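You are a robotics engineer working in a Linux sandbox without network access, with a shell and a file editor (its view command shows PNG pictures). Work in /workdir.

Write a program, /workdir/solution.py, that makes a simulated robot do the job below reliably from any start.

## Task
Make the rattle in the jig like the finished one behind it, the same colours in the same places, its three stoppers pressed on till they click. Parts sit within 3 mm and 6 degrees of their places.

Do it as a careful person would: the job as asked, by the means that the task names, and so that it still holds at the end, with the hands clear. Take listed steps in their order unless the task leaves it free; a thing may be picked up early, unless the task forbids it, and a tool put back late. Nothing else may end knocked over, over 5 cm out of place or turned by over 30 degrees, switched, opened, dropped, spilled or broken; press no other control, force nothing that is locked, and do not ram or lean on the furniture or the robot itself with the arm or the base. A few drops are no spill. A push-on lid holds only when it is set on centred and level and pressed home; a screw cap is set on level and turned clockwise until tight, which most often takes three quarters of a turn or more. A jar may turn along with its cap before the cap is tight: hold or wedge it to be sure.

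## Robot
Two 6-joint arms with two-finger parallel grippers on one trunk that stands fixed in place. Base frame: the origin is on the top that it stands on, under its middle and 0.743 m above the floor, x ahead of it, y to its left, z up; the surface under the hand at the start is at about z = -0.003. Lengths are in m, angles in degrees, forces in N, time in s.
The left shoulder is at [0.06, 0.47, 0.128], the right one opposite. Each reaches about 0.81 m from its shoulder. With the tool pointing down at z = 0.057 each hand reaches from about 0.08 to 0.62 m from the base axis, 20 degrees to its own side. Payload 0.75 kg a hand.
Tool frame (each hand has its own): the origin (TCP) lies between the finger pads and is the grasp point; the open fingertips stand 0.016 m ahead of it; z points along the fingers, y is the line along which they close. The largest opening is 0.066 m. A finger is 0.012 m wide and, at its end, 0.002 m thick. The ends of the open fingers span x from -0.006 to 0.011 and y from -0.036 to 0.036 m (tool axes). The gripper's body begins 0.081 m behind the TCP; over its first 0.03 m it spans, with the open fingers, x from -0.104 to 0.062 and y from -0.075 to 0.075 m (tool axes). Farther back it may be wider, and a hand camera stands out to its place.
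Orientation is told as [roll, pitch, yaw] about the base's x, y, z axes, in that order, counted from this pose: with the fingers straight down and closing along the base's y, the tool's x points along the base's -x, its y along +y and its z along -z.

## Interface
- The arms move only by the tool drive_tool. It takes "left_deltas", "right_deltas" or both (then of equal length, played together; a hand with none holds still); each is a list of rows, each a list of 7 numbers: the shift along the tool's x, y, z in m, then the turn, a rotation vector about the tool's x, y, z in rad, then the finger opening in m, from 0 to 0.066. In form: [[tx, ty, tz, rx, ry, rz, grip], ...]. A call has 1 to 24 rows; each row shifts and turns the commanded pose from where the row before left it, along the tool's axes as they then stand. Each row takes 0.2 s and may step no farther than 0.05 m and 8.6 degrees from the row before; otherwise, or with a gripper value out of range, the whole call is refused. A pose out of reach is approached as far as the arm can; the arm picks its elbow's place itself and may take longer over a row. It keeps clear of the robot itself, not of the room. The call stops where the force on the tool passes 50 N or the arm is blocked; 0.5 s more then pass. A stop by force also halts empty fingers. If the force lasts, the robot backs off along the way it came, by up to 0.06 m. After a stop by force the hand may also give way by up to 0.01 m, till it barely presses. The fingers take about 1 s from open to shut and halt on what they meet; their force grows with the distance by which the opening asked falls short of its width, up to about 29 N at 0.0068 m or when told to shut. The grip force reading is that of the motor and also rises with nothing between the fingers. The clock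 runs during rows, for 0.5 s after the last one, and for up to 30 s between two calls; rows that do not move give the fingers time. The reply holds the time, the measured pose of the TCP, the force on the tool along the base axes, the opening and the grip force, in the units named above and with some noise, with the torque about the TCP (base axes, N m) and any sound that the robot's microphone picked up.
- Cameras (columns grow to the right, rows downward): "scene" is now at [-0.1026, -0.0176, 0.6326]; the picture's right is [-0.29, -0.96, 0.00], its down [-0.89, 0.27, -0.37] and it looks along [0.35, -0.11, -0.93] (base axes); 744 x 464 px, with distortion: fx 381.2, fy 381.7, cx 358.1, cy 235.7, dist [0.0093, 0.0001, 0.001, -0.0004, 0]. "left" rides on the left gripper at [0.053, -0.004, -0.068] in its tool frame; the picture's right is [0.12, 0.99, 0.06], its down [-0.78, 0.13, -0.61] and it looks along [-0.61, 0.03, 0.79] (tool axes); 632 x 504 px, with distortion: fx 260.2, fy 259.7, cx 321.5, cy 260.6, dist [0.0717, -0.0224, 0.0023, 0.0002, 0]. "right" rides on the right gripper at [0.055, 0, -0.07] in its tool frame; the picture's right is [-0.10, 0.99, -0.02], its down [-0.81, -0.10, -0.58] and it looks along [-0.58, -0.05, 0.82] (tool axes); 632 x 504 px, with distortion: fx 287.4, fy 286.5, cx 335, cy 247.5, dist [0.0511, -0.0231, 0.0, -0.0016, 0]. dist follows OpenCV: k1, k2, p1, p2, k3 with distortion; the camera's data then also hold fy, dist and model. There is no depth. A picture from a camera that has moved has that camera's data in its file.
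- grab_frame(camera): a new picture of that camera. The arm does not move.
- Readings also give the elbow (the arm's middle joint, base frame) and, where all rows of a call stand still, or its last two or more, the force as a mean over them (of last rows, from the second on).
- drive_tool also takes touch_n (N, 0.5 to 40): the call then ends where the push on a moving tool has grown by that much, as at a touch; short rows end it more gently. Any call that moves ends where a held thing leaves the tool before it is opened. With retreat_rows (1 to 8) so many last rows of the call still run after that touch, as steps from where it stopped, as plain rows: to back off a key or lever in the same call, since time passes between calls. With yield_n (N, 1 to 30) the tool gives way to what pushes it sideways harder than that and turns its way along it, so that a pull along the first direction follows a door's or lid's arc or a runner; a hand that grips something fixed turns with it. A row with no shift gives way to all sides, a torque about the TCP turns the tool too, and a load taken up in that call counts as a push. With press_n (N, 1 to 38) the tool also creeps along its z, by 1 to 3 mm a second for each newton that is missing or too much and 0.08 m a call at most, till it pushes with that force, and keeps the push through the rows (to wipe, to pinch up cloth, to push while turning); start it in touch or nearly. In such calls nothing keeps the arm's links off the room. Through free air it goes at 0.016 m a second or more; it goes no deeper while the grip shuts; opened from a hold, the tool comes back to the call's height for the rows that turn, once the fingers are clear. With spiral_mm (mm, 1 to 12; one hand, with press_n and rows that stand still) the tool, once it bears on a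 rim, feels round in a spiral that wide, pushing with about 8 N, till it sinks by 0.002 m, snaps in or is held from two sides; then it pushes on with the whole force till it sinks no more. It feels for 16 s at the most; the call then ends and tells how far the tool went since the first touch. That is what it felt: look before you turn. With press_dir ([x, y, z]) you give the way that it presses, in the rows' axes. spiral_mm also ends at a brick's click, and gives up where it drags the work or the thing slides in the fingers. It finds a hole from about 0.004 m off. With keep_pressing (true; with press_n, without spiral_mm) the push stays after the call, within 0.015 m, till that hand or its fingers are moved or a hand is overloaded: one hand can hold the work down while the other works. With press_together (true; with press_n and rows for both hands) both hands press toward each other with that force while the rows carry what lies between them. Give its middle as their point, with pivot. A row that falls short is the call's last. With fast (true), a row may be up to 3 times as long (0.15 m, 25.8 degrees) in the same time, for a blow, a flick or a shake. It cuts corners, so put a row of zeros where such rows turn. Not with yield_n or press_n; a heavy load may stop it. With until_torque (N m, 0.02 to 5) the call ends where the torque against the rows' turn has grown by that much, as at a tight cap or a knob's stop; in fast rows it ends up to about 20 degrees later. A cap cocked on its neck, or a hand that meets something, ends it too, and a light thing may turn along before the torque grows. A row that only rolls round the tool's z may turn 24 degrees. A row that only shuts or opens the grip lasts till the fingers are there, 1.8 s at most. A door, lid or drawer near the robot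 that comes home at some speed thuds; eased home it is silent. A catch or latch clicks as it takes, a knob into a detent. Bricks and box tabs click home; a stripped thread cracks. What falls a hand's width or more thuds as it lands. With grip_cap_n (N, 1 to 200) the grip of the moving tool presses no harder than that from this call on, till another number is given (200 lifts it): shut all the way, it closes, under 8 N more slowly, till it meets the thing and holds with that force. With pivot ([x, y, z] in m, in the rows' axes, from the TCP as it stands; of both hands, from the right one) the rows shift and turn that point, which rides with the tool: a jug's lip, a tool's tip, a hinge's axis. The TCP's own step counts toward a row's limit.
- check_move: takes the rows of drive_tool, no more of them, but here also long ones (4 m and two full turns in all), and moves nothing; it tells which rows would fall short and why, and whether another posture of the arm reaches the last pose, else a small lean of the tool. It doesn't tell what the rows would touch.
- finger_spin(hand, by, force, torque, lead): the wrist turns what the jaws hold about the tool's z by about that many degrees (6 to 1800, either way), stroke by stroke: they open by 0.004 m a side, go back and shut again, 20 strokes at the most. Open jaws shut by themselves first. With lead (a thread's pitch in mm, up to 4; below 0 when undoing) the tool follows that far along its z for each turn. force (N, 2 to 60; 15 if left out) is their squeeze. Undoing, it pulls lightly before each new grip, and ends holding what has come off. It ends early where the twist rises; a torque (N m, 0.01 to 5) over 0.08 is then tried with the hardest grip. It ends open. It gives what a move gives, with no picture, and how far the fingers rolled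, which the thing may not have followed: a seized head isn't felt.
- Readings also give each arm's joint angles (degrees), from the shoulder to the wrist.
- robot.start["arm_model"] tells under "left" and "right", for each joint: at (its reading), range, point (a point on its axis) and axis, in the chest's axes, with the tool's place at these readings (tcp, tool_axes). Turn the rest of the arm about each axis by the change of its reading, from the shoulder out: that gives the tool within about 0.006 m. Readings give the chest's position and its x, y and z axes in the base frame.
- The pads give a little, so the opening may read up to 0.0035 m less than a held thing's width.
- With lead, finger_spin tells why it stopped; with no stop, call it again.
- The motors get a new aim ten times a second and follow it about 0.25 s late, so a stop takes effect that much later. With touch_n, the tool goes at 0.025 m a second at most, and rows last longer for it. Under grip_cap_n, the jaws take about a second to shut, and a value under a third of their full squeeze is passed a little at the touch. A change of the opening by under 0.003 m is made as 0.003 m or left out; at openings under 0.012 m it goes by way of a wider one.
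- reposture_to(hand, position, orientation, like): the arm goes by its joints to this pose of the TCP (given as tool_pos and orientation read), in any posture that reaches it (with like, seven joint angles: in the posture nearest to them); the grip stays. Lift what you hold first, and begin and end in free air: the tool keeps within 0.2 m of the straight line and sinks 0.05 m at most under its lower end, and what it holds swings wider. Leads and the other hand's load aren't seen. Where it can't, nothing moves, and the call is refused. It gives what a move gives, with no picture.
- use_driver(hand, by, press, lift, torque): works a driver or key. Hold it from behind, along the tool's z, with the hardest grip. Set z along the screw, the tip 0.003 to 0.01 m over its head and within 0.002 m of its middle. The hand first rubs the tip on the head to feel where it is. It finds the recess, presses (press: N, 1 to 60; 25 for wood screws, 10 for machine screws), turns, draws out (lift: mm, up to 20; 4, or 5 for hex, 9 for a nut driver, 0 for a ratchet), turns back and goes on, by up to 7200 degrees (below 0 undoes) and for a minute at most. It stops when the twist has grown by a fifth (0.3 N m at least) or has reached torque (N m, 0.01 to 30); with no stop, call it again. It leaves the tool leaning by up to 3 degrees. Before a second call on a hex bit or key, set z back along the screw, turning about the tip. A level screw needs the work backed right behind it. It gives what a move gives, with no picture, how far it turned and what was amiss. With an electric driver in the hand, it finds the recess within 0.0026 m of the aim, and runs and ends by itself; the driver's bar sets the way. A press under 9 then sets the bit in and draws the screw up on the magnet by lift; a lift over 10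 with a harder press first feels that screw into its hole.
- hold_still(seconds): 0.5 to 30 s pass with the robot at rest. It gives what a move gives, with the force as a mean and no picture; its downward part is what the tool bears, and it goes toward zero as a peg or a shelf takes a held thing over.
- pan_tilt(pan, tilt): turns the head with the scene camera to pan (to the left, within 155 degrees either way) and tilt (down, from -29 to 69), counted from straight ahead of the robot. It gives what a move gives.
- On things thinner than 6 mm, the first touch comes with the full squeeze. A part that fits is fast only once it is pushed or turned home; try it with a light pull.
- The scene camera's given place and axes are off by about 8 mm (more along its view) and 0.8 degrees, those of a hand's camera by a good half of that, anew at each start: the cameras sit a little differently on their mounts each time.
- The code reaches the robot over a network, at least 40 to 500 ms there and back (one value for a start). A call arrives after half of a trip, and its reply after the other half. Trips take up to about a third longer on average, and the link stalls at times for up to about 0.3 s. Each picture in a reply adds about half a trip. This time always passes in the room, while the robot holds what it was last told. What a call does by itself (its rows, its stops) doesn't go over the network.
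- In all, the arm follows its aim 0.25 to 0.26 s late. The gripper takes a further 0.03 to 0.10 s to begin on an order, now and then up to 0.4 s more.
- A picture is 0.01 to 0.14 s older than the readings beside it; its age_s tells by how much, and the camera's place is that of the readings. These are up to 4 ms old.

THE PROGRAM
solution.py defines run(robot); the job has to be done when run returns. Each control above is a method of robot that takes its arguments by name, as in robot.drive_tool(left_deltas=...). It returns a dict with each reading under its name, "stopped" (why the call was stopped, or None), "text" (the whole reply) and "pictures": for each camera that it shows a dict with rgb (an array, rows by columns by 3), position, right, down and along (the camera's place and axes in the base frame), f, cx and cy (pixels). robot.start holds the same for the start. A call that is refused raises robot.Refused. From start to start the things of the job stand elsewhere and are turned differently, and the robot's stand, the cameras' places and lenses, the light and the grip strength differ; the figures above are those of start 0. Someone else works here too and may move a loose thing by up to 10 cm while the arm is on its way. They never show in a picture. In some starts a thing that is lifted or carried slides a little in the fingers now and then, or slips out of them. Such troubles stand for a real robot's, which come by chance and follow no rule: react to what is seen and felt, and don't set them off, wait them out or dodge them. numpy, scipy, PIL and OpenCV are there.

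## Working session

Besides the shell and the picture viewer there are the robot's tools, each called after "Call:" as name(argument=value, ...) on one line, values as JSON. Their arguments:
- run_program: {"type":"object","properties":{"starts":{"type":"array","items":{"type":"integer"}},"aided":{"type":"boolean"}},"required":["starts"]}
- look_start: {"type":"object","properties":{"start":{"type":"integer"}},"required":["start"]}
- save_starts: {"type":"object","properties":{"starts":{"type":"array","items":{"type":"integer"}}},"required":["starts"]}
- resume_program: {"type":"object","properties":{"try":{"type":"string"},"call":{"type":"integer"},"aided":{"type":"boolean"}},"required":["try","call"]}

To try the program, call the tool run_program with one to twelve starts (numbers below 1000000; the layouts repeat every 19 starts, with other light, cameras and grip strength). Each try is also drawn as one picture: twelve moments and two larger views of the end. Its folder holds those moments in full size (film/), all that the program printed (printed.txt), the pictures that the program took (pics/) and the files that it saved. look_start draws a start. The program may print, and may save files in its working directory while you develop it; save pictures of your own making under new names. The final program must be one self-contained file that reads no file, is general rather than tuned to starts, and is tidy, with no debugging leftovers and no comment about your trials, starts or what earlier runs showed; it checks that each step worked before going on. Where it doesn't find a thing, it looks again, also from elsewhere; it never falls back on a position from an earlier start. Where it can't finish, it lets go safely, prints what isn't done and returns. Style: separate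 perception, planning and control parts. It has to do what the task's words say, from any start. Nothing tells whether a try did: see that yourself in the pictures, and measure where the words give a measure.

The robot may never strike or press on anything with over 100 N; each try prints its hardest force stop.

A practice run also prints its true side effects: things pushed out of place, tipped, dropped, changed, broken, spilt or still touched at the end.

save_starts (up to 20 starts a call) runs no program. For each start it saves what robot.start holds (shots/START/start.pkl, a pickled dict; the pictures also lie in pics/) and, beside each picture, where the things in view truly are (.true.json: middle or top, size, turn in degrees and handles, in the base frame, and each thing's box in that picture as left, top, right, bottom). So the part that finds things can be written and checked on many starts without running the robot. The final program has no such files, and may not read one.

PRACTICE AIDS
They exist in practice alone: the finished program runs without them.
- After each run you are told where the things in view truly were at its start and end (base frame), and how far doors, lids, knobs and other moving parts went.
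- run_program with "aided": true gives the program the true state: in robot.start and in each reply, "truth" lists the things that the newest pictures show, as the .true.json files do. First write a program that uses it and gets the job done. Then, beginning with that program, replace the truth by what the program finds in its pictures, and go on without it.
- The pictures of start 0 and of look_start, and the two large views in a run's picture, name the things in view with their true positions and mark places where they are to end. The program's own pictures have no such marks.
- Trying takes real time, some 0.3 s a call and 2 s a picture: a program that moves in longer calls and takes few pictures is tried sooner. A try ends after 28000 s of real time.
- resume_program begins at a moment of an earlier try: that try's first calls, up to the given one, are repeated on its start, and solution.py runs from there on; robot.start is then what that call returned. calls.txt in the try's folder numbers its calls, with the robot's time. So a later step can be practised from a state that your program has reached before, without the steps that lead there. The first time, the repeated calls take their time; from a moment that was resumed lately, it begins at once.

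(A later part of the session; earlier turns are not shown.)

```bash
cd /workdir && cat src/30_views.py src/32_jig.py
```

```text
# ======================================================================================
# Perception: pictures and edge fitting
# ======================================================================================


class View:
    """A picture with its lens; pose is the best known place of its camera."""

    def __init__(self, name, picture):
        self.name = name
        self.rgb = np.asarray(picture["rgb"], np.float32)
        self.focal = np.array([picture["f"], picture.get("fy", picture["f"])])
        self.centre = np.array([picture["cx"], picture["cy"]])
        self.distortion = np.array(picture.get("dist", np.zeros(5)), float)
        axes = np.transpose([picture["right"], picture["down"], picture["along"]])
        self.nominal = frame(Rotation.from_matrix(axes).as_matrix(), picture["position"])
        self.pose = self.nominal
        self.hidden = np.zeros(self.rgb.shape[:2], np.uint8)
        self.joints = self.tool = self.opening = None
        self.cache = {}

    def pixels(self, points):
        """Where points given in the camera's frame appear."""
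        flat = points[..., :2] / np.maximum(points[..., 2:], 0.01)
        x, y = np.moveaxis(np.clip(flat, -2, 2), -1, 0)
        k1, k2, p1, p2, k3 = self.distortion
        r2 = np.minimum(x * x + y * y, 2.5)
        gain = 1 + r2 * (k1 + r2 * (k2 + r2 * k3))
        skew = np.stack([2 * p1 * x * y + p2 * (r2 + 2 * x * x), 2 * p2 * x * y + p1 * (r2 + 2 * y * y)], -1)
        return (flat * gain[..., None] + skew) * self.focal + self.centre

    def project(self, points):
        """Where points given in the base frame appear."""
        return self.pixels(apply(invert(self.pose), points))

    def sample(self, pixels, image=None):
        image = self.rgb if image is None else image
        grid = np.asarray(pixels, np.float32).reshape(len(pixels), -1, 2)
        values = cv2.remap(image, grid, None, cv2.INTER_LINEAR, borderMode=cv2.BORDER_REPLICATE)
        return values.reshape(pixels.shape[:-1] + image.shape[2:])

    def shows(self, pixels):
        """Which pixels lie well inside the picture and are not hidden."""
        inside = (pixels > 4).all(-1) & (pixels < np.array(self.hidden.shape[::-1]) - 5).all(-1)
        central = length((pixels - self.centre) / self.focal) < 1.4
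        return inside & central & (self.sample(pixels, self.hidden) == 0)

    def hide(self, points, margin=3):
        """Mark the picture of a convex body as of no use."""
        points = apply(invert(self.pose), points)
        front, behind = points[points[:, 2] > 0.01][:, None], points[points[:, 2] <= 0.01]
        cut = front + (behind - front) * (front[..., 2:] - 0.01) / (front - behind)[..., 2:]
        if len(front):
            hull = cv2.convexHull(np.round(self.pixels(np.vstack([*front, *cut]))).astype(np.int32))
            cv2.fillConvexPoly(self.hidden, hull, 255)
            cv2.polylines(self.hidden, [hull], True, 255, 2 * margin + 1)

    def without(self, bodies, margin=3):
        """A copy of this view in which more convex bodies are hidden."""
        other = object.__new__(View)
        other.__dict__.update(self.__dict__, hidden=self.hidden.copy())
        for points in bodies:
            other.hide(points, margin)
        return other


def warmth(colours):
    """Positive on wood, near zero on grey, negative on the table."""
    return (colours[..., 0] - colours[..., 2]) / (colours[..., 0] + colours[..., 2] + 20)


def brightness(colours):
    return np.log(colours.mean(-1) + 12)


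def chroma(colours):
    """Red against green and green against blue: much the same in light and in shade."""
    return (colours[..., :2] - colours[..., 1:]) / (colours[..., :2] + colours[..., 1:] + 16)


def silhouette(points, eye, count):
    """Evenly spread points on the outline of a convex body that is seen from the eye."""
    rays = (points - eye) @ turn_between(-UP, unit(points.mean(0) - eye))
    flat = rays[:, :2] / rays[:, 2:]
    order = cv2.convexHull(flat.astype(np.float32), returnPoints=False)[:, 0]
    order = np.r_[order, order[0]]
    way = np.r_[0, np.cumsum(length(np.diff(flat[order], axis=0)))]
    return np.stack([np.interp(np.arange(count) / count * way[-1], way, values) for values in points[order].T], 1)


def outward_normals(to_pixels, points, tangents, outward):
    """The unit normals of an outline in the picture."""
    here = to_pixels(points)
    normals = unit((to_pixels(points + 1e-4 * tangents) - here)[:, ::-1] * [-1, 1])
    return normals * np.sign(((to_pixels(points + 1e-4 * outward) - here) * normals).sum(1))[:, None]


def profiles(view, pixels, normals, reach):
    """The colours along each normal, pixel by pixel."""
    lines = pixels[:, None] + normals[:, None] * np.arange(-reach, reach + 1)[:, None]
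    along = (normals[:, ::-1] * [-1, 1])[:, None]
    return sum(view.sample(lines + side * along) for side in (-1, 0, 1)) / 3


def summit(values, peak):
    """The place of each row's peak, to a fraction of a column."""
    before, top, after = (values[np.arange(len(peak)), peak + k] for k in (-1, 0, 1))
    return peak + np.clip(0.5 * (after - before) / np.maximum(2 * top - before - after, 1e-3), -1, 1)


def find_edges(view, pixels, normals, reach, inwardness, any_step=0.0):
    """Search along each normal for the step from inside to outside: its place and its strength."""
    colours = profiles(view, pixels, normals, reach + 3)
    level, logs = (uniform_filter1d(values, 3, 1) for values in (inwardness(colours), np.log(colours + 30)))
    drop = level[:, 1:-5] - level[:, 5:-1] + any_step * length(logs[:, 2:-4] - logs[:, 4:-2])
    best = (drop * np.exp(-0.35 * np.linspace(-1, 1, 2 * reach + 1) ** 2)).argmax(1)
    rows = np.arange(len(best))
    slope = length(colours[:, 2:] - colours[:, :-2])
    peak = best + 1 + slope[rows[:, None], best[:, None] + [1, 2, 3]].argmax(1)
    return pixels + normals * (summit(slope, peak) - reach - 2)[:, None], drop[rows, best]


def find_ridges(view, pixels, normals, reach):
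    """Search along each normal for a thin white line: its place and its strength."""
    level = uniform_filter1d(profiles(view, pixels, normals, reach + 4).min(-1), 3, 1)
    ridge = level[:, 3:-3] - (level[:, :-6] + level[:, 6:]) / 2
    peak = 1 + ridge[:, 1:-1].argmax(1)
    strength = (level[:, 3:-3] + 30) / (np.maximum(level[:, :-6], level[:, 6:]) + 30) - 1
    return pixels + normals * (summit(ridge, peak) - reach - 1)[:, None], strength[np.arange(len(peak)), peak]


def solve(residuals, values, mean, covariance, tolerance, rounds=3):
    """Robust least squares with a Gaussian prior: the best values and their covariance."""
    prior = invert(covariance)
    for _ in range(rounds):
        errors = residuals(values)
        slopes = np.stack([residuals(values + step) - errors for step in 1e-6 * np.eye(len(values))], 1) / 1e-6
        change = np.zeros(len(values))
        for _ in range(4):
            weighted = slopes.T / (1 + ((errors + slopes @ change) / tolerance) ** 2)
            information = weighted @ slopes + prior
            change = -np.linalg.solve(information, weighted @ errors + prior @ (values - mean))
        values = values + change
    return values, invert(information)


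@dataclass
class Fit:
    values: np.ndarray
    covariance: np.ndarray
    matched: int = 0
    tried: int = 1

    @property
    def quality(self):
        return self.matched / self.tried


def fit_outline(measure, values, mean, covariance, reaches):
    """Fit a model to edges that are sought ever closer to it.

    measure(values, reach) gives the number of edge points sought and a function that tells, for
    any values, by how many pixels the model misses those that were found.
    """
    fit = Fit(values, covariance)
    for reach in reaches:
        tried, residuals = measure(fit.values, reach)
        if tried < 8:
            return Fit(values, covariance)
        best, spread = solve(residuals, fit.values, mean, covariance, max(0.6, reach / 4), rounds=2)
        fit = Fit(best, spread, int((abs(residuals(best)) < 1.0).sum()), tried)
    return fit
# ======================================================================================
# Perception: the jig, the boards and the calibration of arms and cameras
# ======================================================================================

JIG_BOXES = np.concatenate([[PLATE], RAILS, STICK, PINS])
JIG_WARMTH = np.array([0] + [1] * 6 + [0] * 3 + [-1])  # the last entry is the table
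FIRST_PIN, SCREW = 7, -2


def first_hit(boxes, eye, points):
    """The box that each ray from the eye meets first (-1: none), and at what share of its way."""
    shares = (boxes - eye) / (points - eye + 1e-12)[:, None, None]
    enter, leave = shares.min(2).max(-1), shares.max(2).min(-1)
    enter = np.where((enter < leave) & (enter > 0), enter, np.inf)
    return np.where(np.isfinite(enter.min(1)), enter.argmin(1), -1), enter.min(1)


def seat(pin, layer):
    """The pose of a part on the stick."""
    return frame(origin=[PIN_X[pin], 0, SEATS[layer]])


def stack_bodies(pose, filled):
    """The parts on a stick that holds so many on each pin, as convex bodies."""
    return [apply(pose @ seat(pin, layer), LAYERS[layer].points * 1.08)
            for pin, count in enumerate(filled) for layer in range(count)]


def jig_outline(eye, focal, filled):
    """The points of the jig's outline seen from the eye: tangents, outward ways, owners, signs."""
    pieces = []
    for owner, box in enumerate(JIG_BOXES[:5]):
        for axis, side, level in itertools.product((0, 1), repeat=3):
            along = np.arange(box[0, axis] + 2 * MM, box[1, axis] - MM, 4 * MM)
            points = np.tile([box[side, 0], box[side, 1], box[level, 2]], (len(along), 1))
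            points[:, axis] = along
            pieces.append((points, np.eye(3)[axis], np.eye(3)[1 - axis] * (2 * side - 1) + UP * (2 * level - 1), owner))
    for number, x in enumerate(PIN_X):
        loop = silhouette(PIN + [x, 0, 0], eye, 50)
        bare = loop[:, 2] > np.r_[PADDLE_TOP, SEATS + [shape.half for shape in LAYERS]][filled[number]] + 3 * MM
        pieces.append((loop[bare], unit(np.roll(loop, 1, 0) - np.roll(loop, -1, 0))[bare],
                       (loop - loop.mean(0))[bare], FIRST_PIN + number))
    ring = circle(1.0, count=10)
    pieces += [(screw + SCREW_RADIUS * ring, np.cross(UP, ring), ring, SCREW) for screw in SCREWS]
    points, tangents, outward = (np.vstack([np.broadcast_to(piece[k], piece[0].shape) for piece in pieces])
                                 for k in range(3))
    owners = np.concatenate([np.full(len(piece[0]), piece[3]) for piece in pieces])

    across = unit(np.cross(tangents, points - eye))
    outward = across * np.sign((across * outward).sum(1))[:, None]
    pixel = outward * length(points - eye)[:, None] / focal
    inside, beside, outside = (first_hit(JIG_BOXES, eye, points + k * pixel)[0] for k in (-1.5, 0.5, 3))
    signs = np.sign(JIG_WARMTH[inside] - JIG_WARMTH[outside])
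    clean = (inside == owners) & (signs != 0) & (JIG_WARMTH[beside] == JIG_WARMTH[outside])
    seen = np.where(owners == SCREW, first_hit(JIG_BOXES, eye, points)[1] > 0.99, clean | (owners >= FIRST_PIN))
    seen &= (length(pixel) < 1.1 * MM) | ((owners >= 0) & (owners < FIRST_PIN))
    return points[seen], tangents[seen], outward[seen], owners[seen], signs[seen]


def match_from_above(view, boxes, levels, around, span, turns, scales=(1.0,)):
    """Find a flat pattern of warm and cool boxes near a pose: how well it matches, and its pose."""
    step = 4 * MM if view.name == "scene" else 3 * MM
    half = abs(boxes[..., :2]).max((0, 1)) + 0.016
    height = boxes[0, 1, 2]
    grid = plane_grid(*half, step)
    pattern = np.full(grid.shape[:2], -0.7, np.float32)
    for box, level in zip(boxes, levels):
        pattern[((grid >= box[0]) & (grid <= box[1]))[..., :2].all(-1)] = level
    pattern = cv2.GaussianBlur(pattern, (0, 0), 0.8)
    warm = cv2.GaussianBlur(warmth(view.rgb), (0, 0), 0.8)
    warm[view.hidden > 0] = np.percentile(warm, 30)
    grid = plane_grid(*half + span, step, height)
    best = (-1.0, around)
    for angle, scale in itertools.product(turns, scales):
        pose = around @ frame(turn(z=angle) * scale)
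        scores = cv2.matchTemplate(view.sample(view.project(apply(pose, grid)), warm), pattern, cv2.TM_CCOEFF_NORMED)
        _, score, _, place = cv2.minMaxLoc(scores)
        if score > best[0]:
            offset = (np.array(place) - (np.array(scores.shape[::-1]) - 1) / 2) * step
            best = (score, pose @ frame(origin=[*offset, 0]))
    return best


class Calibration:
    """A Gaussian estimate of the joints' offsets, the cameras' mounts and the jig's pose and scale."""

    JOINTS = {"left": slice(0, 6), "right": slice(6, 12)}
    MOUNT = {"left": slice(12, 18), "right": slice(18, 24), "scene": slice(24, 30)}
    JIG = slice(30, 35)
    WOBBLE = slice(35, 41)  # what the model leaves unexplained in one picture
    PLAY = slice(41, 44)  # the stick's shift and turn between the rails

    def __init__(self, kinematics, brackets):
        self.kinematics, self.brackets = kinematics, brackets
        joints = np.radians([2.5, 0.7, 0.7, 5.0, 2.5, 3.5])
        mount = [0.8 * DEG] * 3 + [3 * MM, 3 * MM, 6 * MM]
        head = [0.8 * DEG] * 3 + [6 * MM, 6 * MM, 12 * MM]
        self.state = np.r_[np.zeros(30), 0.3, 0.0, -4 * MM, 0.0, 1.0]
        self.covariance = np.diag(np.r_[joints, joints, mount, mount, head, 0.3, 0.3, 5 * MM, 1.0, 0.05] ** 2)
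        self.play = np.zeros(3)
        self.filled = [0, 0, 0]  # how many parts are on each pin

    @property
    def scale(self):
        return self.state[34]

    @property
    def table(self):
        return self.state[32]

    def offsets(self, side):
        return self.state[self.JOINTS[side]]

    def jig(self, values=None):
        """The jig's frame, with its scale."""
        x, y, z, yaw, scale = (self.state if values is None else values)[self.JIG]
        return frame(turn(z=yaw) * scale, [x, y, z])

    def mount(self, name, values):
        return self.brackets.get(name, np.eye(4)) @ twist(values[self.MOUNT[name]])

    def carrier(self, view, values):
        """The true pose of the tool or the head that carries a camera."""
        if view.name == "scene":
            return view.nominal
        return self.kinematics[view.name].forward(view.joints + values[self.JOINTS[view.name]])

    def place(self, view):
        """Give a view the best known poses of its camera and its tool."""
        if view.name != "scene":
            view.joints = self.kinematics[view.name].inverse(view.nominal @ invert(self.brackets[view.name]))
        view.tool = self.carrier(view, self.state)
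        view.pose = view.tool @ self.mount(view.name, self.state)

    def learn_from_fingers(self, view):
        """Correct a hand camera's mount by the outline of the open fingers."""
        edges = [(TIP_FRONT, TIP_BACK - TIP_FRONT, [0, -1, 1], 10), (TIP_BACK, 0.04 * BACK_EDGE, [-1, -1, 0], 20),
                 (TIP_OUTER, 0.018 * OUTER_EDGE, [1, 0, 1], 16)]
        one = np.concatenate([[(start + [0, view.opening / 2, 0] + share * way, way, out)
                               for share in np.linspace(0.12, 0.88, count)] for start, way, out, count in edges])
        points, tangents, outward = np.concatenate([one, one * [1, -1, 1]]).transpose(1, 0, 2)

        def to_pixels(values, some):
            return view.pixels(apply(invert(self.mount(view.name, values)), some))

        def measure(values, reach):
            found, drop = find_edges(view, to_pixels(values, points), normals, reach, lambda c: -brightness(c))
            return len(points), lambda v: ((to_pixels(v, points) - found) * normals).sum(1)[drop > 0.1]

        normals = outward_normals(lambda some: to_pixels(self.state, some), points, tangents, outward)
        light = cv2.GaussianBlur(brightness(view.rgb), (0, 0), 1.0)
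        shifts = plane_grid(44, 44, 2)[..., :2].reshape(-1, 1, 2)
        rough = to_pixels(self.state, points)
        for pixels, ways in zip(np.split(rough, 2), np.split(normals, 2)):
            contrast = view.sample(pixels + shifts + 3 * ways, light) - view.sample(pixels + shifts - 3 * ways, light)
            pixels += shifts[np.clip(contrast, -0.4, 0.4).mean(1).argmax()]
        start, _ = solve(lambda v: (to_pixels(v, points) - rough).ravel() / 10, self.state, self.state,
                         self.covariance, 10.0)
        fit = fit_outline(measure, start, self.state, self.covariance, (7, 4, 3))
        if fit.quality > 0.75:
            self.state, self.covariance = fit.values, fit.covariance
            self.place(view)
        return fit.quality > 0.75

    def learn_from_jig(self, view, rough=None):
        """Fit the jig's edges, from a rough pose if one is given; gives the stick's frame or None."""
        wobble = [0.15 * DEG] * 3 + [0.5 * MM] * 3 if view.name != "scene" else [0.2 * DEG] * 3 + [3 * MM] * 3
        mean = np.r_[self.state, np.zeros(6), self.play]
        covariance = block_diag(self.covariance, np.diag(np.r_[wobble, 0.4 * MM, 0.4 * MM, 0.2 * DEG] ** 2))

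        def seen_from_camera(values):
            camera = self.carrier(view, values) @ twist(values[self.WOBBLE]) @ self.mount(view.name, values)
            return invert(camera) @ self.jig(values)

        def stick(values):
            x, y, angle = values[self.PLAY]
            return frame(turn(z=angle), [x, y - angle * PIN_X[1], 0])

        def measure(values, reach):
            pose = seen_from_camera(values)
            outline = jig_outline(invert(pose)[:3, 3], view.focal[0], self.filled)
            pixels = view.pixels(apply(pose, outline[0]))
            uncovered = view.without(stack_bodies(view.pose @ pose, self.filled)).shows(pixels)
            shown = np.where(outline[3] >= FIRST_PIN, view.shows(pixels), uncovered)
            if shown.sum() < 40:
                return 0, None
            points, tangents, outward, owners, signs = (column[shown] for column in outline)
            normals = outward_normals(lambda some: view.pixels(apply(pose, some)), points, tangents, outward)
            pins, screws = (owners >= FIRST_PIN)[:, None], (owners == SCREW)[:, None]

            def to_pixels(v):
                return view.pixels(apply(seen_from_camera(v), np.where(pins, apply(stick(v), points), points)))

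            def inwardness(colours):
                return np.select([pins, screws], [-length(chroma(colours)), 0.4 * brightness(colours)],
                                 signs[:, None] * warmth(colours))

            found, drop = find_edges(view, to_pixels(values), normals, reach, inwardness, 0.15 * pins)
            return len(points), lambda v: ((to_pixels(v) - found) * normals).sum(1)[drop > 0.04]

        start = mean
        if rough is not None:
            marks = corners(RAILS[0] * [1, 0, 1] + [[0, -0.04, 0], [0, 0.04, 0]])[::2]
            target = view.project(apply(rough, marks))
            start, _ = solve(lambda v: (view.pixels(apply(seen_from_camera(v), marks)) - target).ravel() / 2,
                             mean, mean, covariance, 100.0, rounds=4)
        fit = fit_outline(measure, start, mean, covariance, (4, 3, 2) if view.name == "scene" else (10, 6, 4, 3))
        if fit.quality < 0.6 or fit.matched < 50:
            return None
        self.state, self.covariance, self.play = fit.values[:35], fit.covariance[:35, :35], fit.values[self.PLAY]
        self.place(view)
        return view.pose @ seen_from_camera(fit.values) @ stick(fit.values)

    def find_jig(self, view):
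        """Search the head camera's whole picture for the jig."""
        score, pose = match_from_above(view, JIG_BOXES[:7], JIG_WARMTH, frame(origin=[0.25, 0.0, self.table]),
                                       0.4, np.arange(0, 360, 4) * DEG)
        if score < 0.6:
            return False
        self.state[[30, 31, 33]] = *pose[:2, 3], heading(pose[:, 0])
        return self.track_jig(view, first=True) is not None

    def track_jig(self, view, first=False):
        """The stick's frame in a view, searched for if it is not where expected."""
        stick = None if first else self.learn_from_jig(view)
        if stick is None:
            span, turns = (0.07, np.arange(-16, 17, 2)) if first else (0.024, np.arange(-4, 5, 2))
            score, pose = match_from_above(view, JIG_BOXES[:7], JIG_WARMTH, self.jig(), span, turns * DEG,
                                           (0.88, 0.94, 1.0, 1.06, 1.12))
            stick = self.learn_from_jig(view, pose) if score > 0.4 else None
        return stick


def finger_bodies(view):
    """The convex pieces of both fingers, in the base frame."""
    return [apply(view.tool, (piece + [0, view.opening / 2, 0]) * [1, way, 1])
            for piece in (BLADE, KNUCKLE) for way in (1, -1)]
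```

```bash
cd /workdir && cat src/34_parts.py src/36_bench.py
```

```text
# ======================================================================================
# Perception: the parts
# ======================================================================================


def likeness(colour, colours):
    """How much like a thing of this colour pixels look: about 1 more on it than beside it."""
    red, green = np.moveaxis(chroma(colours), -1, 0)
    blue = np.maximum(-2 * (red + green) - 0.4, 0)
    if colour == "white":
        return 0.6 * np.log(colours.min(-1) + 12) - 4 * np.minimum(np.hypot(red, green), 0.15)
    if colour == "black":
        return -0.7 * np.log(colours.max(-1) + 12) - 0.7 * blue
    level = {"red": 3 * (red - 0.7 * abs(green) - 0.04), "green": 4 * np.minimum(-red, green),
             "yellow": 2.5 * (green - 2 * abs(red)) + 0.2, "orange": 5 * np.minimum(1.5 * red, green) - 0.7,
             "blue": blue, "wood": 4 * warmth(colours)}[colour]
    return np.maximum(level, 0)


def likeness_picture(view, colour):
    if colour not in view.cache:
        view.cache[colour] = likeness(colour, cv2.GaussianBlur(view.rgb, (0, 0), 1.0))
    return view.cache[colour]


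def find_spots(view, colour, plane, half):
    """The places on a level plane that stand out like a part of this colour, the best first."""
    step = 2 * MM
    points = apply(plane, plane_grid(*half, step))
    pixels = view.project(points)
    level = view.sample(pixels, likeness_picture(view, colour))
    radius = SHAPES[colour].radius / step
    smooth = cv2.GaussianBlur(level, (0, 0), 0.8)
    ring = np.round(circle(radius + 3.5, count=12)[:, :2]).astype(int)
    around = np.sort([np.roll(smooth, shift, (0, 1)) for shift in ring], 0)[-3]
    ring = np.round(circle(0.5 * radius, count=8)[:, :2]).astype(int)
    within = np.sort([np.roll(smooth, shift, (0, 1)) for shift in ring], 0)[:6].mean(0)
    scores = (within - around) * view.shows(pixels)
    peaks = (scores > 0.08) & (scores == cv2.dilate(scores, np.ones((2 * round(1.3 * radius) + 1,) * 2)))
    return sorted(zip(scores[peaks], points[peaks]), key=lambda spot: -spot[0])


def loop_in_picture(view, pose, loop):
    """The pixels of a closed loop given in a thing's frame, and its outward normals."""
    pixels = view.project(apply(pose, loop))
    normals = unit((np.roll(pixels, 1, 0) - np.roll(pixels, -1, 0))[:, ::-1] * [-1, 1])
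    return pixels, normals * np.sign(((pixels - pixels.mean(0)) * normals).sum())


def outline_of(view, shape, pose):
    return silhouette(shape.points, apply(invert(pose), view.pose[:3, 3]), 64 if shape.radius < 0.02 else 150)


def outline_contrast(view, thing, colour, offsets=np.zeros((1, 1, 2))):
    """How much more like the colour it is just inside a thing's outline, for each shift of it."""
    pixels, normals = loop_in_picture(view, thing.pose, outline_of(view, thing.shape, thing.pose))
    level = likeness_picture(view, colour)
    inside, outside = (view.sample(pixels + offsets + way * normals, level) for way in (-3, 3))
    shown = view.shows(pixels + offsets)
    return (np.clip(inside - outside, -0.5, 0.5) * shown).sum(1) / np.maximum(shown.sum(1), 0.6 * len(pixels))


def fit_thing(view, thing, turns, shifts, search):
    """Fit a thing to a view: the thing in its new pose, scored by the share of its outline that is met.

    turns and shifts tell how uncertain its pose is, about and along the base's axes; search is how
    far away it is looked for.
    """
    shape = thing.shape

    def posed(values):
        return frame(turn(*values[:3]) @ thing.pose[:3, :3], thing.centre + values[3:])

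    def edges(pixels, normals, reach):
        return find_edges(view, pixels, normals, reach, lambda colours: likeness(thing.colour, colours), 0.4)

    def measure(values, reach):
        loops = [(outline_of(view, shape, posed(values)), edges, 0.5 if shape.ring else 1.0)]
        if shape.ring and unit(apply(invert(posed(values)), view.pose[:3, 3]))[2] > 0.35:
            loops.append((circle(shape.ring, shape.half, 64), functools.partial(find_ridges, view), 1.5))
        tried, matches = 0, []
        for points, finder, weight in loops:
            pixels, normals = loop_in_picture(view, posed(values), points)
            found, strength = finder(pixels, normals, reach)
            used = view.shows(pixels) & (strength > 0.07)
            tried += view.shows(pixels).sum()
            matches.append((points[used], found[used], weight * normals[used]))
        points, found, normals = (np.vstack(column) for column in zip(*matches))
        return tried, lambda v: ((view.project(apply(posed(v), points)) - found) * normals).sum(1)

    if apply(invert(view.pose), thing.centre)[2] < 0.03:
        return Thing(thing.colour, thing.pose)
    span = search * view.focal[0] / length(thing.centre - view.pose[:3, 3])
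    offsets = plane_grid(span, span, 2)[..., :2].reshape(-1, 1, 2)
    scores = outline_contrast(view, thing, thing.colour, offsets) * (1 - 0.15 * length(offsets[:, 0]) / (span + 2))
    outline = outline_of(view, shape, thing.pose)
    expected = view.project(apply(thing.pose, outline))
    target, weights = expected + offsets[scores.argmax()], view.shows(expected)[:, None] / 3
    start, covariance = np.zeros(6), np.diag(np.r_[turns * np.ones(3), shifts * np.ones(3)] ** 2)
    rough, _ = solve(lambda v: ((view.project(apply(posed(v), outline)) - target) * weights).ravel(),
                     start, start, covariance, 100.0)
    fit = fit_outline(measure, rough, start, covariance, (7, 5, 3, 3))
    return Thing(thing.colour, posed(fit.values), fit.matched / max(fit.tried, 30))


def confirmed(view, part):
    """Whether a fitted part has the outline and the colour that it should have."""
    if part.score < 0.55:
        return False
    rivals = [colour for colour in PART_COLOURS if (SHAPES[colour] is CAP) == (part.shape is CAP)]
    contrasts = {colour: outline_contrast(view, part, colour)[0] for colour in rivals}
    return contrasts[part.colour] > max(0.1, 0.7 * max(contrasts.values()))


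def locate_part(view, colour, point, scale):
    """The part that stands or lies near a point, or None."""
    def fitted(rotation, turns):
        return fit_thing(view, Thing(colour, frame(rotation * scale, point)), np.radians(turns), 10 * MM, 7 * MM)

    best = fitted(np.eye(3), 1.5)
    if SHAPES[colour] is not CAP and best.score < 0.9:
        lying = max((fitted(turn(z=angle * DEG) @ turn(y=90 * DEG), [1.5, 1.5, 25]) for angle in range(0, 360, 40)),
                    key=lambda part: part.score)
        best = lying if lying.score > max(best.score + 0.08, 0.7) else best
    return best if confirmed(view, best) else None
# ======================================================================================
# Perception: the map of the table
# ======================================================================================


def name_colour(shape, colour, stopper):
    """The name of a part's colour; a stopper in the same light tells how bright white would be."""
    if shape is CAP:
        hues = {"red": 0 * DEG, "yellow": 78 * DEG, "green": 140 * DEG}
        return min(hues, key=lambda name: abs(wrap(heading(chroma(colour)) - hues[name])))
    if likeness("blue", colour) > 0.2 and colour.max() > 0.3 * stopper.max():
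        return "blue"
    return "white" if colour.min() > 0.42 * stopper.max() else "black"


class Bench:
    """What is known of the things on the table."""

    def __init__(self, calibration):
        self.calibration = calibration
        self.stand_from_jig = None
        self.boards = []
        self.parts = []  # the loose ones; a score over 1 marks those that were seen from near by

    @property
    def ground(self):
        """The jig's frame without its scale."""
        jig = self.calibration.jig()
        return frame(jig[:3, :3] / self.calibration.scale, jig[:3, 3])

    @property
    def stand(self):
        return self.ground @ self.stand_from_jig

    def find_stand(self, view):
        """Look behind the jig for the row of three stoppers on the finished rattle."""
        known = self.stand_from_jig is not None
        around = self.stand_from_jig if known else frame(origin=[0, 0.25, 0])
        shifts = plane_grid(*(0.03, 0.04) if known else (0.1, 0.07), 2 * MM)
        level = cv2.GaussianBlur(likeness_picture(view, "orange"), (0, 0), 1.0 if view.name == "scene" else 5.0)

        def orange(pin, aside):
            point = apply(around @ ON_STAND @ seat(pin, 3), [aside, 0, 0])
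            return view.sample(view.project(apply(self.ground, point + shifts)), level)

        scores = np.cbrt(np.prod([np.maximum(orange(pin, 0) - (orange(pin, 0.025) + orange(pin, -0.025)) / 2, 0)
                                  for pin in range(3)], 0))
        if scores.max() > 0.15:
            self.stand_from_jig = shifted(around, shifts.reshape(-1, 3)[scores.argmax()])
        return scores.max() > 0.15

    def read_pattern(self, view):
        """The finished rattle's colours, pin by pin from the bottom up, or None."""
        pattern = []
        for pin in range(3):
            guess = Thing("orange", self.stand @ ON_STAND @ seat(pin, 3))
            stopper = fit_thing(view, guess, 0.5 * DEG, 4 * MM, 10 * MM)
            front = heading(apply(invert(stopper.pose), view.pose[:3, 3]))
            colours = []
            for shape, height in zip(LAYERS, SEATS - SEATS[3] - [0, 3 * MM, 0, 0]):
                points = [turn(z=front + angle) @ [0.95 * shape.radius, 0, height] for angle in np.linspace(-0.8, 0.8, 15)]
                pixels = view.project(apply(stopper.pose, points))
                if stopper.score < 0.5 or view.shows(pixels).mean() < 0.6:
                    return None
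                colours.append(np.median(view.sample(pixels[view.shows(pixels)]), 0))
            pattern.append((*(name_colour(LAYERS[k], colours[k], colours[3]) for k in range(3)), "orange"))
        return tuple(pattern)

    def open_table(self, view):
        """A copy of a view in which the stand, the robot's feet and the mounted parts are hidden."""
        bodies = [apply(self.stand, corners(box)) for box in STAND] + [corners(box) for box in ROBOT[[1, 3, 4]]]
        return view.without(bodies + stack_bodies(self.calibration.jig(), self.calibration.filled), 1)

    def find_boards(self, view):
        jig = self.calibration.jig()
        view, self.boards = self.open_table(view).without([apply(jig, corners(PLATE))], 0), []
        for _ in range(2):
            score, pose = match_from_above(view, BOARD[None], [1], jig, 0.55, np.arange(0, 180, 4) * DEG)
            if score > 0.65:
                self.boards.append(fit_thing(view, Thing("wood", pose), [1e-4, 1e-4, 3 * DEG], [0.01, 0.01, 1e-4], 4 * MM))
                view.hide(self.boards[-1].points, 0)
        return len(self.boards) == 2

    def spot_parts(self, view):
        """Take the likeliest spots of each colour in a head camera's view for the loose parts."""
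        view = self.open_table(view)
        plane = frame(origin=[0.2, 0, self.calibration.table + 14 * MM])
        self.parts = [Thing(colour, frame(np.eye(3) * self.calibration.scale, point), min(score, 1.0))
                      for colour in PART_COLOURS for score, point in find_spots(view, colour, plane, (0.45, 0.68))[:4]]

    def examine(self, view, point):
        """Bring the map up to date around a point, by a hand camera's view."""
        view = self.open_table(view)
        for number, board in enumerate(self.boards):
            if length(board.centre - point) < 0.16:
                found = fit_thing(view, board, [1e-4, 1e-4, 3 * DEG], [0.01, 0.01, 2 * MM], 20 * MM)
                self.boards[number] = found if found.score > 0.6 else board
        plane = frame(origin=[*point[:2], self.calibration.table + 14 * MM])
        seen = []
        for colour in PART_COLOURS:
            for score, spot in find_spots(view, colour, plane, (0.15, 0.15))[:4]:
                part = locate_part(view, colour, spot, self.calibration.scale) if score > 0.12 else None
                if part is not None:
                    seen.append(Thing(colour, part.pose, 1 + part.score))
        unseen = [part for part in self.parts if length(part.centre - point) > 0.1
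                  or not view.shows(view.project(part.centre + circle(part.radius + 5 * MM))).all()]
        self.parts = []
        for part in sorted(seen, key=lambda part: -part.score) + unseen:
            if all(length(part.centre - other.centre) > 13 * MM for other in self.parts):
                self.parts.append(part)
        return [part for part in self.parts if part in seen]

    def obstacles(self, spare=None):
        """All that stands on the table, but for one part, as rows of x, y, yaw, half sizes, rounding and top."""
        def block(pose, box):
            middle, half = apply(pose, box.mean(0)), length(pose[:3, 0]) * (box[1] - box[0]) / 2
            return [*middle[:2], heading(pose[:, 0]), *half[:2], 0, middle[2] + half[2]]

        def post(point, radius, height):
            return [*point[:2], 0, 0, 0, radius, point[2] + height]

        jig = self.calibration.jig()
        rows = [block(np.eye(4), box) for box in ROBOT] + [block(jig, box) for box in JIG_BOXES]
        rows += [block(self.stand, box) for box in (*STAND, BEYOND_STAND)]
        rows += [post(body.mean(0), np.ptp(body[:, 0]) / 2, np.ptp(body[:, 2]) / 2)
                 for body in stack_bodies(jig, self.calibration.filled)]
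        for board in self.boards:
            rows += [block(board.pose, BOARD)] + [post(peg, 2 * MM, 6 * MM) for peg in apply(board.pose, BOARD_PEGS)]
        rows += [post(part.centre, part.radius, part.half) for part in self.parts if part is not spare]
        return np.array(rows)
```

```bash
cd /workdir && cat src/40_planning.py src/50_control.py
```

```text
# ======================================================================================
# Planning
# ======================================================================================

PAD = np.array([2.7 * MM, 0.0, TIP_Z - 4.5 * MM])  # where the middle of a held part lies in the tool's frame
FINGER_POINTS = np.array([[x, y, 16 - up] for up in (0, 3, 6, 9, 13, 18, 24, 32, 42)
                          for x in np.linspace(-3 - 0.16 * up, 8 + 0.27 * up, 4) for y in (0, 2 + 0.27 * up)]) * MM
PALM_POINTS = np.vstack([[[x, y, -81] for x in np.linspace(-104, 62, 7) for y in np.linspace(-75, 75, 7)],
                         corners(np.array([[35, -30, -130], [80, 30, -66]])),
                         circle(60, -150, 8), circle(60, -220, 8)]) * MM
HEAD_POSES = ((0.0, 60.0), (-30.0, 66.0), (30.0, 66.0), (0.0, 50.0))  # pan and tilt in degrees
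YAWS = np.arange(0, 360, 7.5) * DEG


def hand_pose(point, yaw, pitch=0.0, own=PAD):
    """The tool facing along yaw, its fingers swung forward by pitch, with its own point at a point."""
    rotation = turn(z=yaw) @ turn(y=-pitch) @ FINGERS_DOWN
    return frame(rotation, point - rotation @ own)


def facing(pose):
    return heading(pose[:, 1]) - 90 * DEG


def level_distances(points, obstacles):
    """The distance of each point from each obstacle as seen from above; negative inside."""
    x, y, yaw, half_x, half_y, rounding, _ = obstacles.T
    offset = (points[:, :1] - x + 1j * (points[:, 1:2] - y)) * np.exp(-1j * yaw)
    along, across = abs(offset.real) - half_x, abs(offset.imag) - half_y
    return np.hypot(np.maximum(along, 0), np.maximum(across, 0)) + np.minimum(np.maximum(along, across), 0) - rounding


@dataclass
class Grasp:
    side: str
    pose: np.ndarray
    opening: float
    cost: float


class Planner:
    """Chooses poses and paths that the arms can reach and that keep clear of the things."""

    def __init__(self, bench):
        self.bench, self.calibration = bench, bench.calibration

    def shoulder(self, side):
        return self.calibration.kinematics[side].shoulder

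    def bearing(self, side, point):
        return heading(point - self.shoulder(side))

    def reaches(self, side, pose, rise=0.0):
        kinematics = self.calibration.kinematics[side]
        return all(kinematics.slack(kinematics.inverse(shifted(pose, UP * up)) - self.calibration.offsets(side)) > 0
                   for up in {0.0, rise})

    def gaps(self, pose, opening, obstacles):
        """The room around each point of the hand, less a margin that grows away from the fingertips."""
        finger = np.vstack([FINGER_POINTS, KNUCKLE]) + [0, opening / 2, 0]
        own = np.vstack([finger, finger * [1, -1, 1], PALM_POINTS])
        points = apply(pose, own)
        room = np.maximum(level_distances(points, obstacles), points[:, 2:] - obstacles[:, 6]).min(1)
        return np.minimum(room, points[:, 2] - self.calibration.table + 5 * MM) - 0.08 * (TIP_Z - own[:, 2])

    def free(self, side, pose, margin=15 * MM):
        return (abs(wrap(facing(pose) - self.bearing(side, pose[:3, 3]))) < 155 * DEG and self.reaches(side, pose, 0.02)
                and self.gaps(pose, MAX_OPENING, self.bench.obstacles()).min() > margin)

    def swing(self, side, start, goal, tuck):
        """A path around the shoulder, drawn in by tuck half way."""
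        shoulder = self.shoulder(side) * [1, 1, 0]
        ends, leans = [], []
        for pose in (start, goal):
            bearing = self.bearing(side, pose[:3, 3])
            ends.append([length((pose[:3, 3] - shoulder)[:2]), pose[2, 3], bearing, bearing + wrap(facing(pose) - bearing)])
            leans.append(frame(turn(z=-facing(pose)) @ pose[:3, :3]))
        steps = abs(np.subtract(*ends)) / [0.035, 0.035, 4 * DEG, 7.5 * DEG]
        path = []
        for share in np.linspace(0, 1, int(steps.max() + tuck / 0.03) + 3):
            radius, height, bearing, yaw = np.average(ends, 0, [1 - share, share])
            point = shoulder + turn(z=bearing) @ [radius - tuck * np.sin(np.pi * share), 0, height]
            path.append(frame(turn(z=yaw) @ blend(*leans, share)[:3, :3], point))
        return path

    def route(self, side, start, goal, opening):
        """The lowest clear path that rises, swings across and comes down on the goal, or None."""
        obstacles = self.bench.obstacles()
        for height, tuck in itertools.product(self.calibration.table + np.arange(0.06, 0.27, 0.02), (0, 0.06, 0.14)):
            first, last = (shifted(pose, UP * max(height - pose[2, 3], 0)) for pose in (start, goal))
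            path = self.swing(side, first, last, tuck)
            if all(self.gaps(shifted(pose, -20 * MM * UP), width, obstacles).min() > 0 and self.reaches(side, pose)
                   and self.gaps(pose, width, obstacles)[:len(FINGER_POINTS)].min() > 20 * MM
                   for pose in path[1:] for width in (0.0, opening)):
                return path + [goal]
        return None

    def parking(self, side):
        inward = -np.sign(self.shoulder(side)[1])
        for bearing in inward * np.radians([0, 15, -15, 30, -30, 45, 60, 75, 90]):
            pose = hand_pose(self.shoulder(side) + turn(z=bearing) @ [0.2, 0, 0.08], bearing)
            if self.free(side, pose):
                return pose
        return None

    def viewpoint(self, side, point, yaw, height, behind):
        """A pose with the camera so high over and so far behind a point, facing about along yaw."""
        camera = self.calibration.brackets[side][:3, 3]
        outward = np.cross(turn(z=self.bearing(side, point))[:, 0], UP)
        choices = itertools.product(np.arange(-180, 180, 15) * DEG, np.arange(0, 50, 8) * DEG, (0, 0.03, 0.07))
        for swerve, lean, rise in sorted(choices, key=lambda c: abs(c[0]) + 3 * c[1] + 40 * c[2]):
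            rotation = turn(*lean * outward) @ hand_pose(point, yaw + swerve)[:3, :3]
            sight = turn(*lean * outward) @ turn(z=yaw + swerve) @ [behind, 0, -height - rise]
            pose = frame(rotation, point + sight * (height + rise) / min(sight[2], -0.01) - rotation @ camera)
            if self.free(side, pose):
                return pose
        return None

    def threading_side(self):
        middle = apply(self.calibration.jig(), [PIN_X[1], 0, 0])
        return min(SIDES, key=lambda side: length(middle - self.shoulder(side)))

    def side_for(self, point, now=None):
        """The arm that takes a part at a point: the threading one if it reaches it with ease."""
        side = self.threading_side()
        reach = {name: length((point - self.shoulder(name))[:2]) - 0.02 * (name == now) for name in SIDES}
        return side if reach[side] < (0.555 if now in (None, side) else 0.5) else min(reach, key=reach.get)

    def grasp(self, side, part, yaw_now=None):
        """The best way for one hand to take a part across its axis, or None."""
        lying = abs(part.axis[2]) < 0.7
        yaws = heading(part.axis) + np.array([0, np.pi]) if lying else YAWS
        bearing = self.bearing(side, part.centre)
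        obstacles = self.bench.obstacles(part)
        for pitches in ([-33, 33], [-22, 22]) if lying else ([0], [-12, 12], [-24, 24], [36]):
            grasps = []
            for yaw, pitch, slack in itertools.product(yaws, np.radians(pitches), (14 * MM, 8 * MM)):
                pose = hand_pose(part.centre, yaw, pitch)
                if abs(wrap(yaw - bearing)) < 155 * DEG and self.reaches(side, pose, 0.08):
                    gaps = self.gaps(shifted(pose, UP * 2 * MM), 2 * part.radius + slack, obstacles)
                    cost = (np.exp(-gaps / (2.5 * MM)).sum() - 60 * slack + 0.1 * abs(wrap(yaw - bearing))
                            + (0 if yaw_now is None else 0.3 * abs(wrap(yaw - yaw_now))))
                    grasps += [Grasp(side, pose, 2 * part.radius + slack, cost)] * int(gaps.min() > 0)
            if grasps:
                return min(grasps, key=lambda grasp: grasp.cost)
        return None

    def carry(self, side, grip, point, yaw, opening, lean=0.0):
        """A tool pose that holds a part upright at a point, facing about along yaw, or None.

        grip is the part's pose in the tool's frame; lean is how far short of upright it may stay.
        """
        axis = FINGERS_DOWN @ unit(grip[:3, 2])
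        righting = turn_vector(turn_between(axis, UP))
        rotation = turn(*unit(righting) * max(length(righting) - lean, 0)) @ FINGERS_DOWN
        obstacles = self.bench.obstacles()
        for swerve in sorted(wrap(YAWS), key=abs):
            pose = frame(turn(z=yaw + swerve) @ rotation, point) @ frame(origin=-grip[:3, 3])
            if (abs(wrap(yaw + swerve - self.bearing(side, point))) < 155 * DEG and self.reaches(side, pose, 0.06)
                    and self.gaps(shifted(pose, UP * 8 * MM), opening, obstacles).min() > 2 * MM):
                return pose
        return None

    def free_spots(self):
        """Bare places on the table within easy reach of both arms, the best first."""
        points = (plane_grid(0.2, 0.15, 0.01) + [0.22, 0, self.calibration.table]).reshape(-1, 3)
        obstacles = self.bench.obstacles()
        room = level_distances(points, obstacles)
        tall = obstacles[:, 6] > self.calibration.table + 0.085
        reach = np.max([length((points - self.shoulder(side))[:, :2]) for side in SIDES], 0)
        merit = np.minimum(room.min(1), 0.06) + 0.5 * np.minimum(room[:, tall].min(1), 0.13) - 0.5 * reach
        return [points[k] for k in np.argsort(-merit) if room[k].min() > 0.03 and reach[k] < 0.55]
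# ======================================================================================
# Control
# ======================================================================================


class Mishap(Exception):
    """A step did not work out; it may be tried again."""


def read_pose(reply, side):
    rotation = Rotation.from_euler("xyz", reply[f"{side}_orientation"], degrees=True).as_matrix()
    return frame(rotation @ FINGERS_DOWN, reply[f"{side}_tool_pos"])


class Arm:
    """Moves one hand to true poses, allowing for the joints' offsets and their friction."""

    PLAY = np.radians([0.15, 0.9, 0.33, 0.16, 0.22, 0.13])  # how far a moving joint trails its command

    def __init__(self, robot, side, calibration):
        self.robot, self.side, self.calibration = robot, side, calibration
        self.kinematics = calibration.kinematics[side]
        self.reply = robot.start
        self.command = read_pose(self.reply, side)
        self.width = min(self.opening, MAX_OPENING)
        self.lag = np.zeros(6)

    @property
    def opening(self):
        return self.reply[f"{self.side}_opening"]

    @property
    def joints(self):
        return self.kinematics.inverse(read_pose(self.reply, self.side))

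    @property
    def pose(self):
        return self.kinematics.forward(self.joints + self.calibration.offsets(self.side))

    def drive(self, commands, **options):
        """Send commanded poses as rows, cut into steps that the robot accepts."""
        poses = [self.command]
        for command in commands:
            step = invert(poses[-1]) @ command
            count = int(max(length(step[:3, 3]) / 0.048, length(turn_vector(step[:3, :3])) / (8.4 * DEG))) + 1
            poses += [blend(poses[-1], command, (k + 1) / count) for k in range(count)]
        steps = [invert(before) @ after for before, after in zip(poses, poses[1:])]
        rows = [np.r_[step[:3, 3], turn_vector(step[:3, :3]), self.width].tolist() for step in steps]
        self.command = poses[-1]
        for first in range(0, len(rows), 24):
            self.reply = self.robot.drive_tool(**{f"{self.side}_deltas": rows[first:first + 24]}, **options)
            if self.reply["stopped"]:
                self.command, self.lag = read_pose(self.reply, self.side), np.zeros(6)
                raise Mishap(f"the {self.side} arm was stopped: {self.reply['stopped']}")

    def follow(self, path):
        """Pass through true poses; each joint's command leads it by its play."""
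        joints = self.joints
        bias = self.kinematics.inverse(self.command) - joints - self.lag
        commands = []
        for pose in path:
            target = self.kinematics.inverse(pose) - self.calibration.offsets(self.side)
            self.lag = np.clip(self.lag + 8 * (target - joints), -self.PLAY, self.PLAY)
            commands.append(self.kinematics.forward(target + bias + self.lag))
            joints = target
        self.drive(commands)

    def glide(self, goal, step=8 * MM):
        """Go straight to a pose in steps of the given length."""
        start = self.pose
        count = int(length((goal - start)[:3, 3]) / step) + 1
        self.follow([blend(start, goal, (k + 1) / count) for k in range(count)])

    def settle(self, goal, sideways=0.8 * MM, upward=1.0 * MM):
        """Correct the pose till the fingertips are where the goal has them; the wrist does the last bit."""
        for _ in range(8):
            pose = self.pose
            miss = apply(goal, PAD) - apply(pose, PAD)
            if abs(miss[2]) > upward or length(miss[:2]) > max(3 * MM, sideways):
                self.follow([goal])
            elif length(miss[:2]) > sideways:
                wrist = apply(pose, -self.kinematics.links[2] * UP)
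                lever = apply(pose, PAD) - wrist
                self.follow([frame(turn_between(lever, lever + miss * [1, 1, 0]), wrist) @ shifted(pose, -wrist)])
            else:
                break

    def set_width(self, width, **options):
        self.width = float(np.clip(width, 0, MAX_OPENING))
        self.drive([self.command] * 3, **options)

    def press(self):
        self.drive([self.command] * 15, press_n=36)
        self.command, self.lag = read_pose(self.reply, self.side), np.zeros(6)

    def look(self):
        """A new view of the hand's camera, with the fingers hidden."""
        view = View(self.side, self.robot.grab_frame(camera=self.side)["pictures"][self.side])
        view.opening = self.opening
        self.calibration.place(view)
        return view.without(finger_bodies(view))
```

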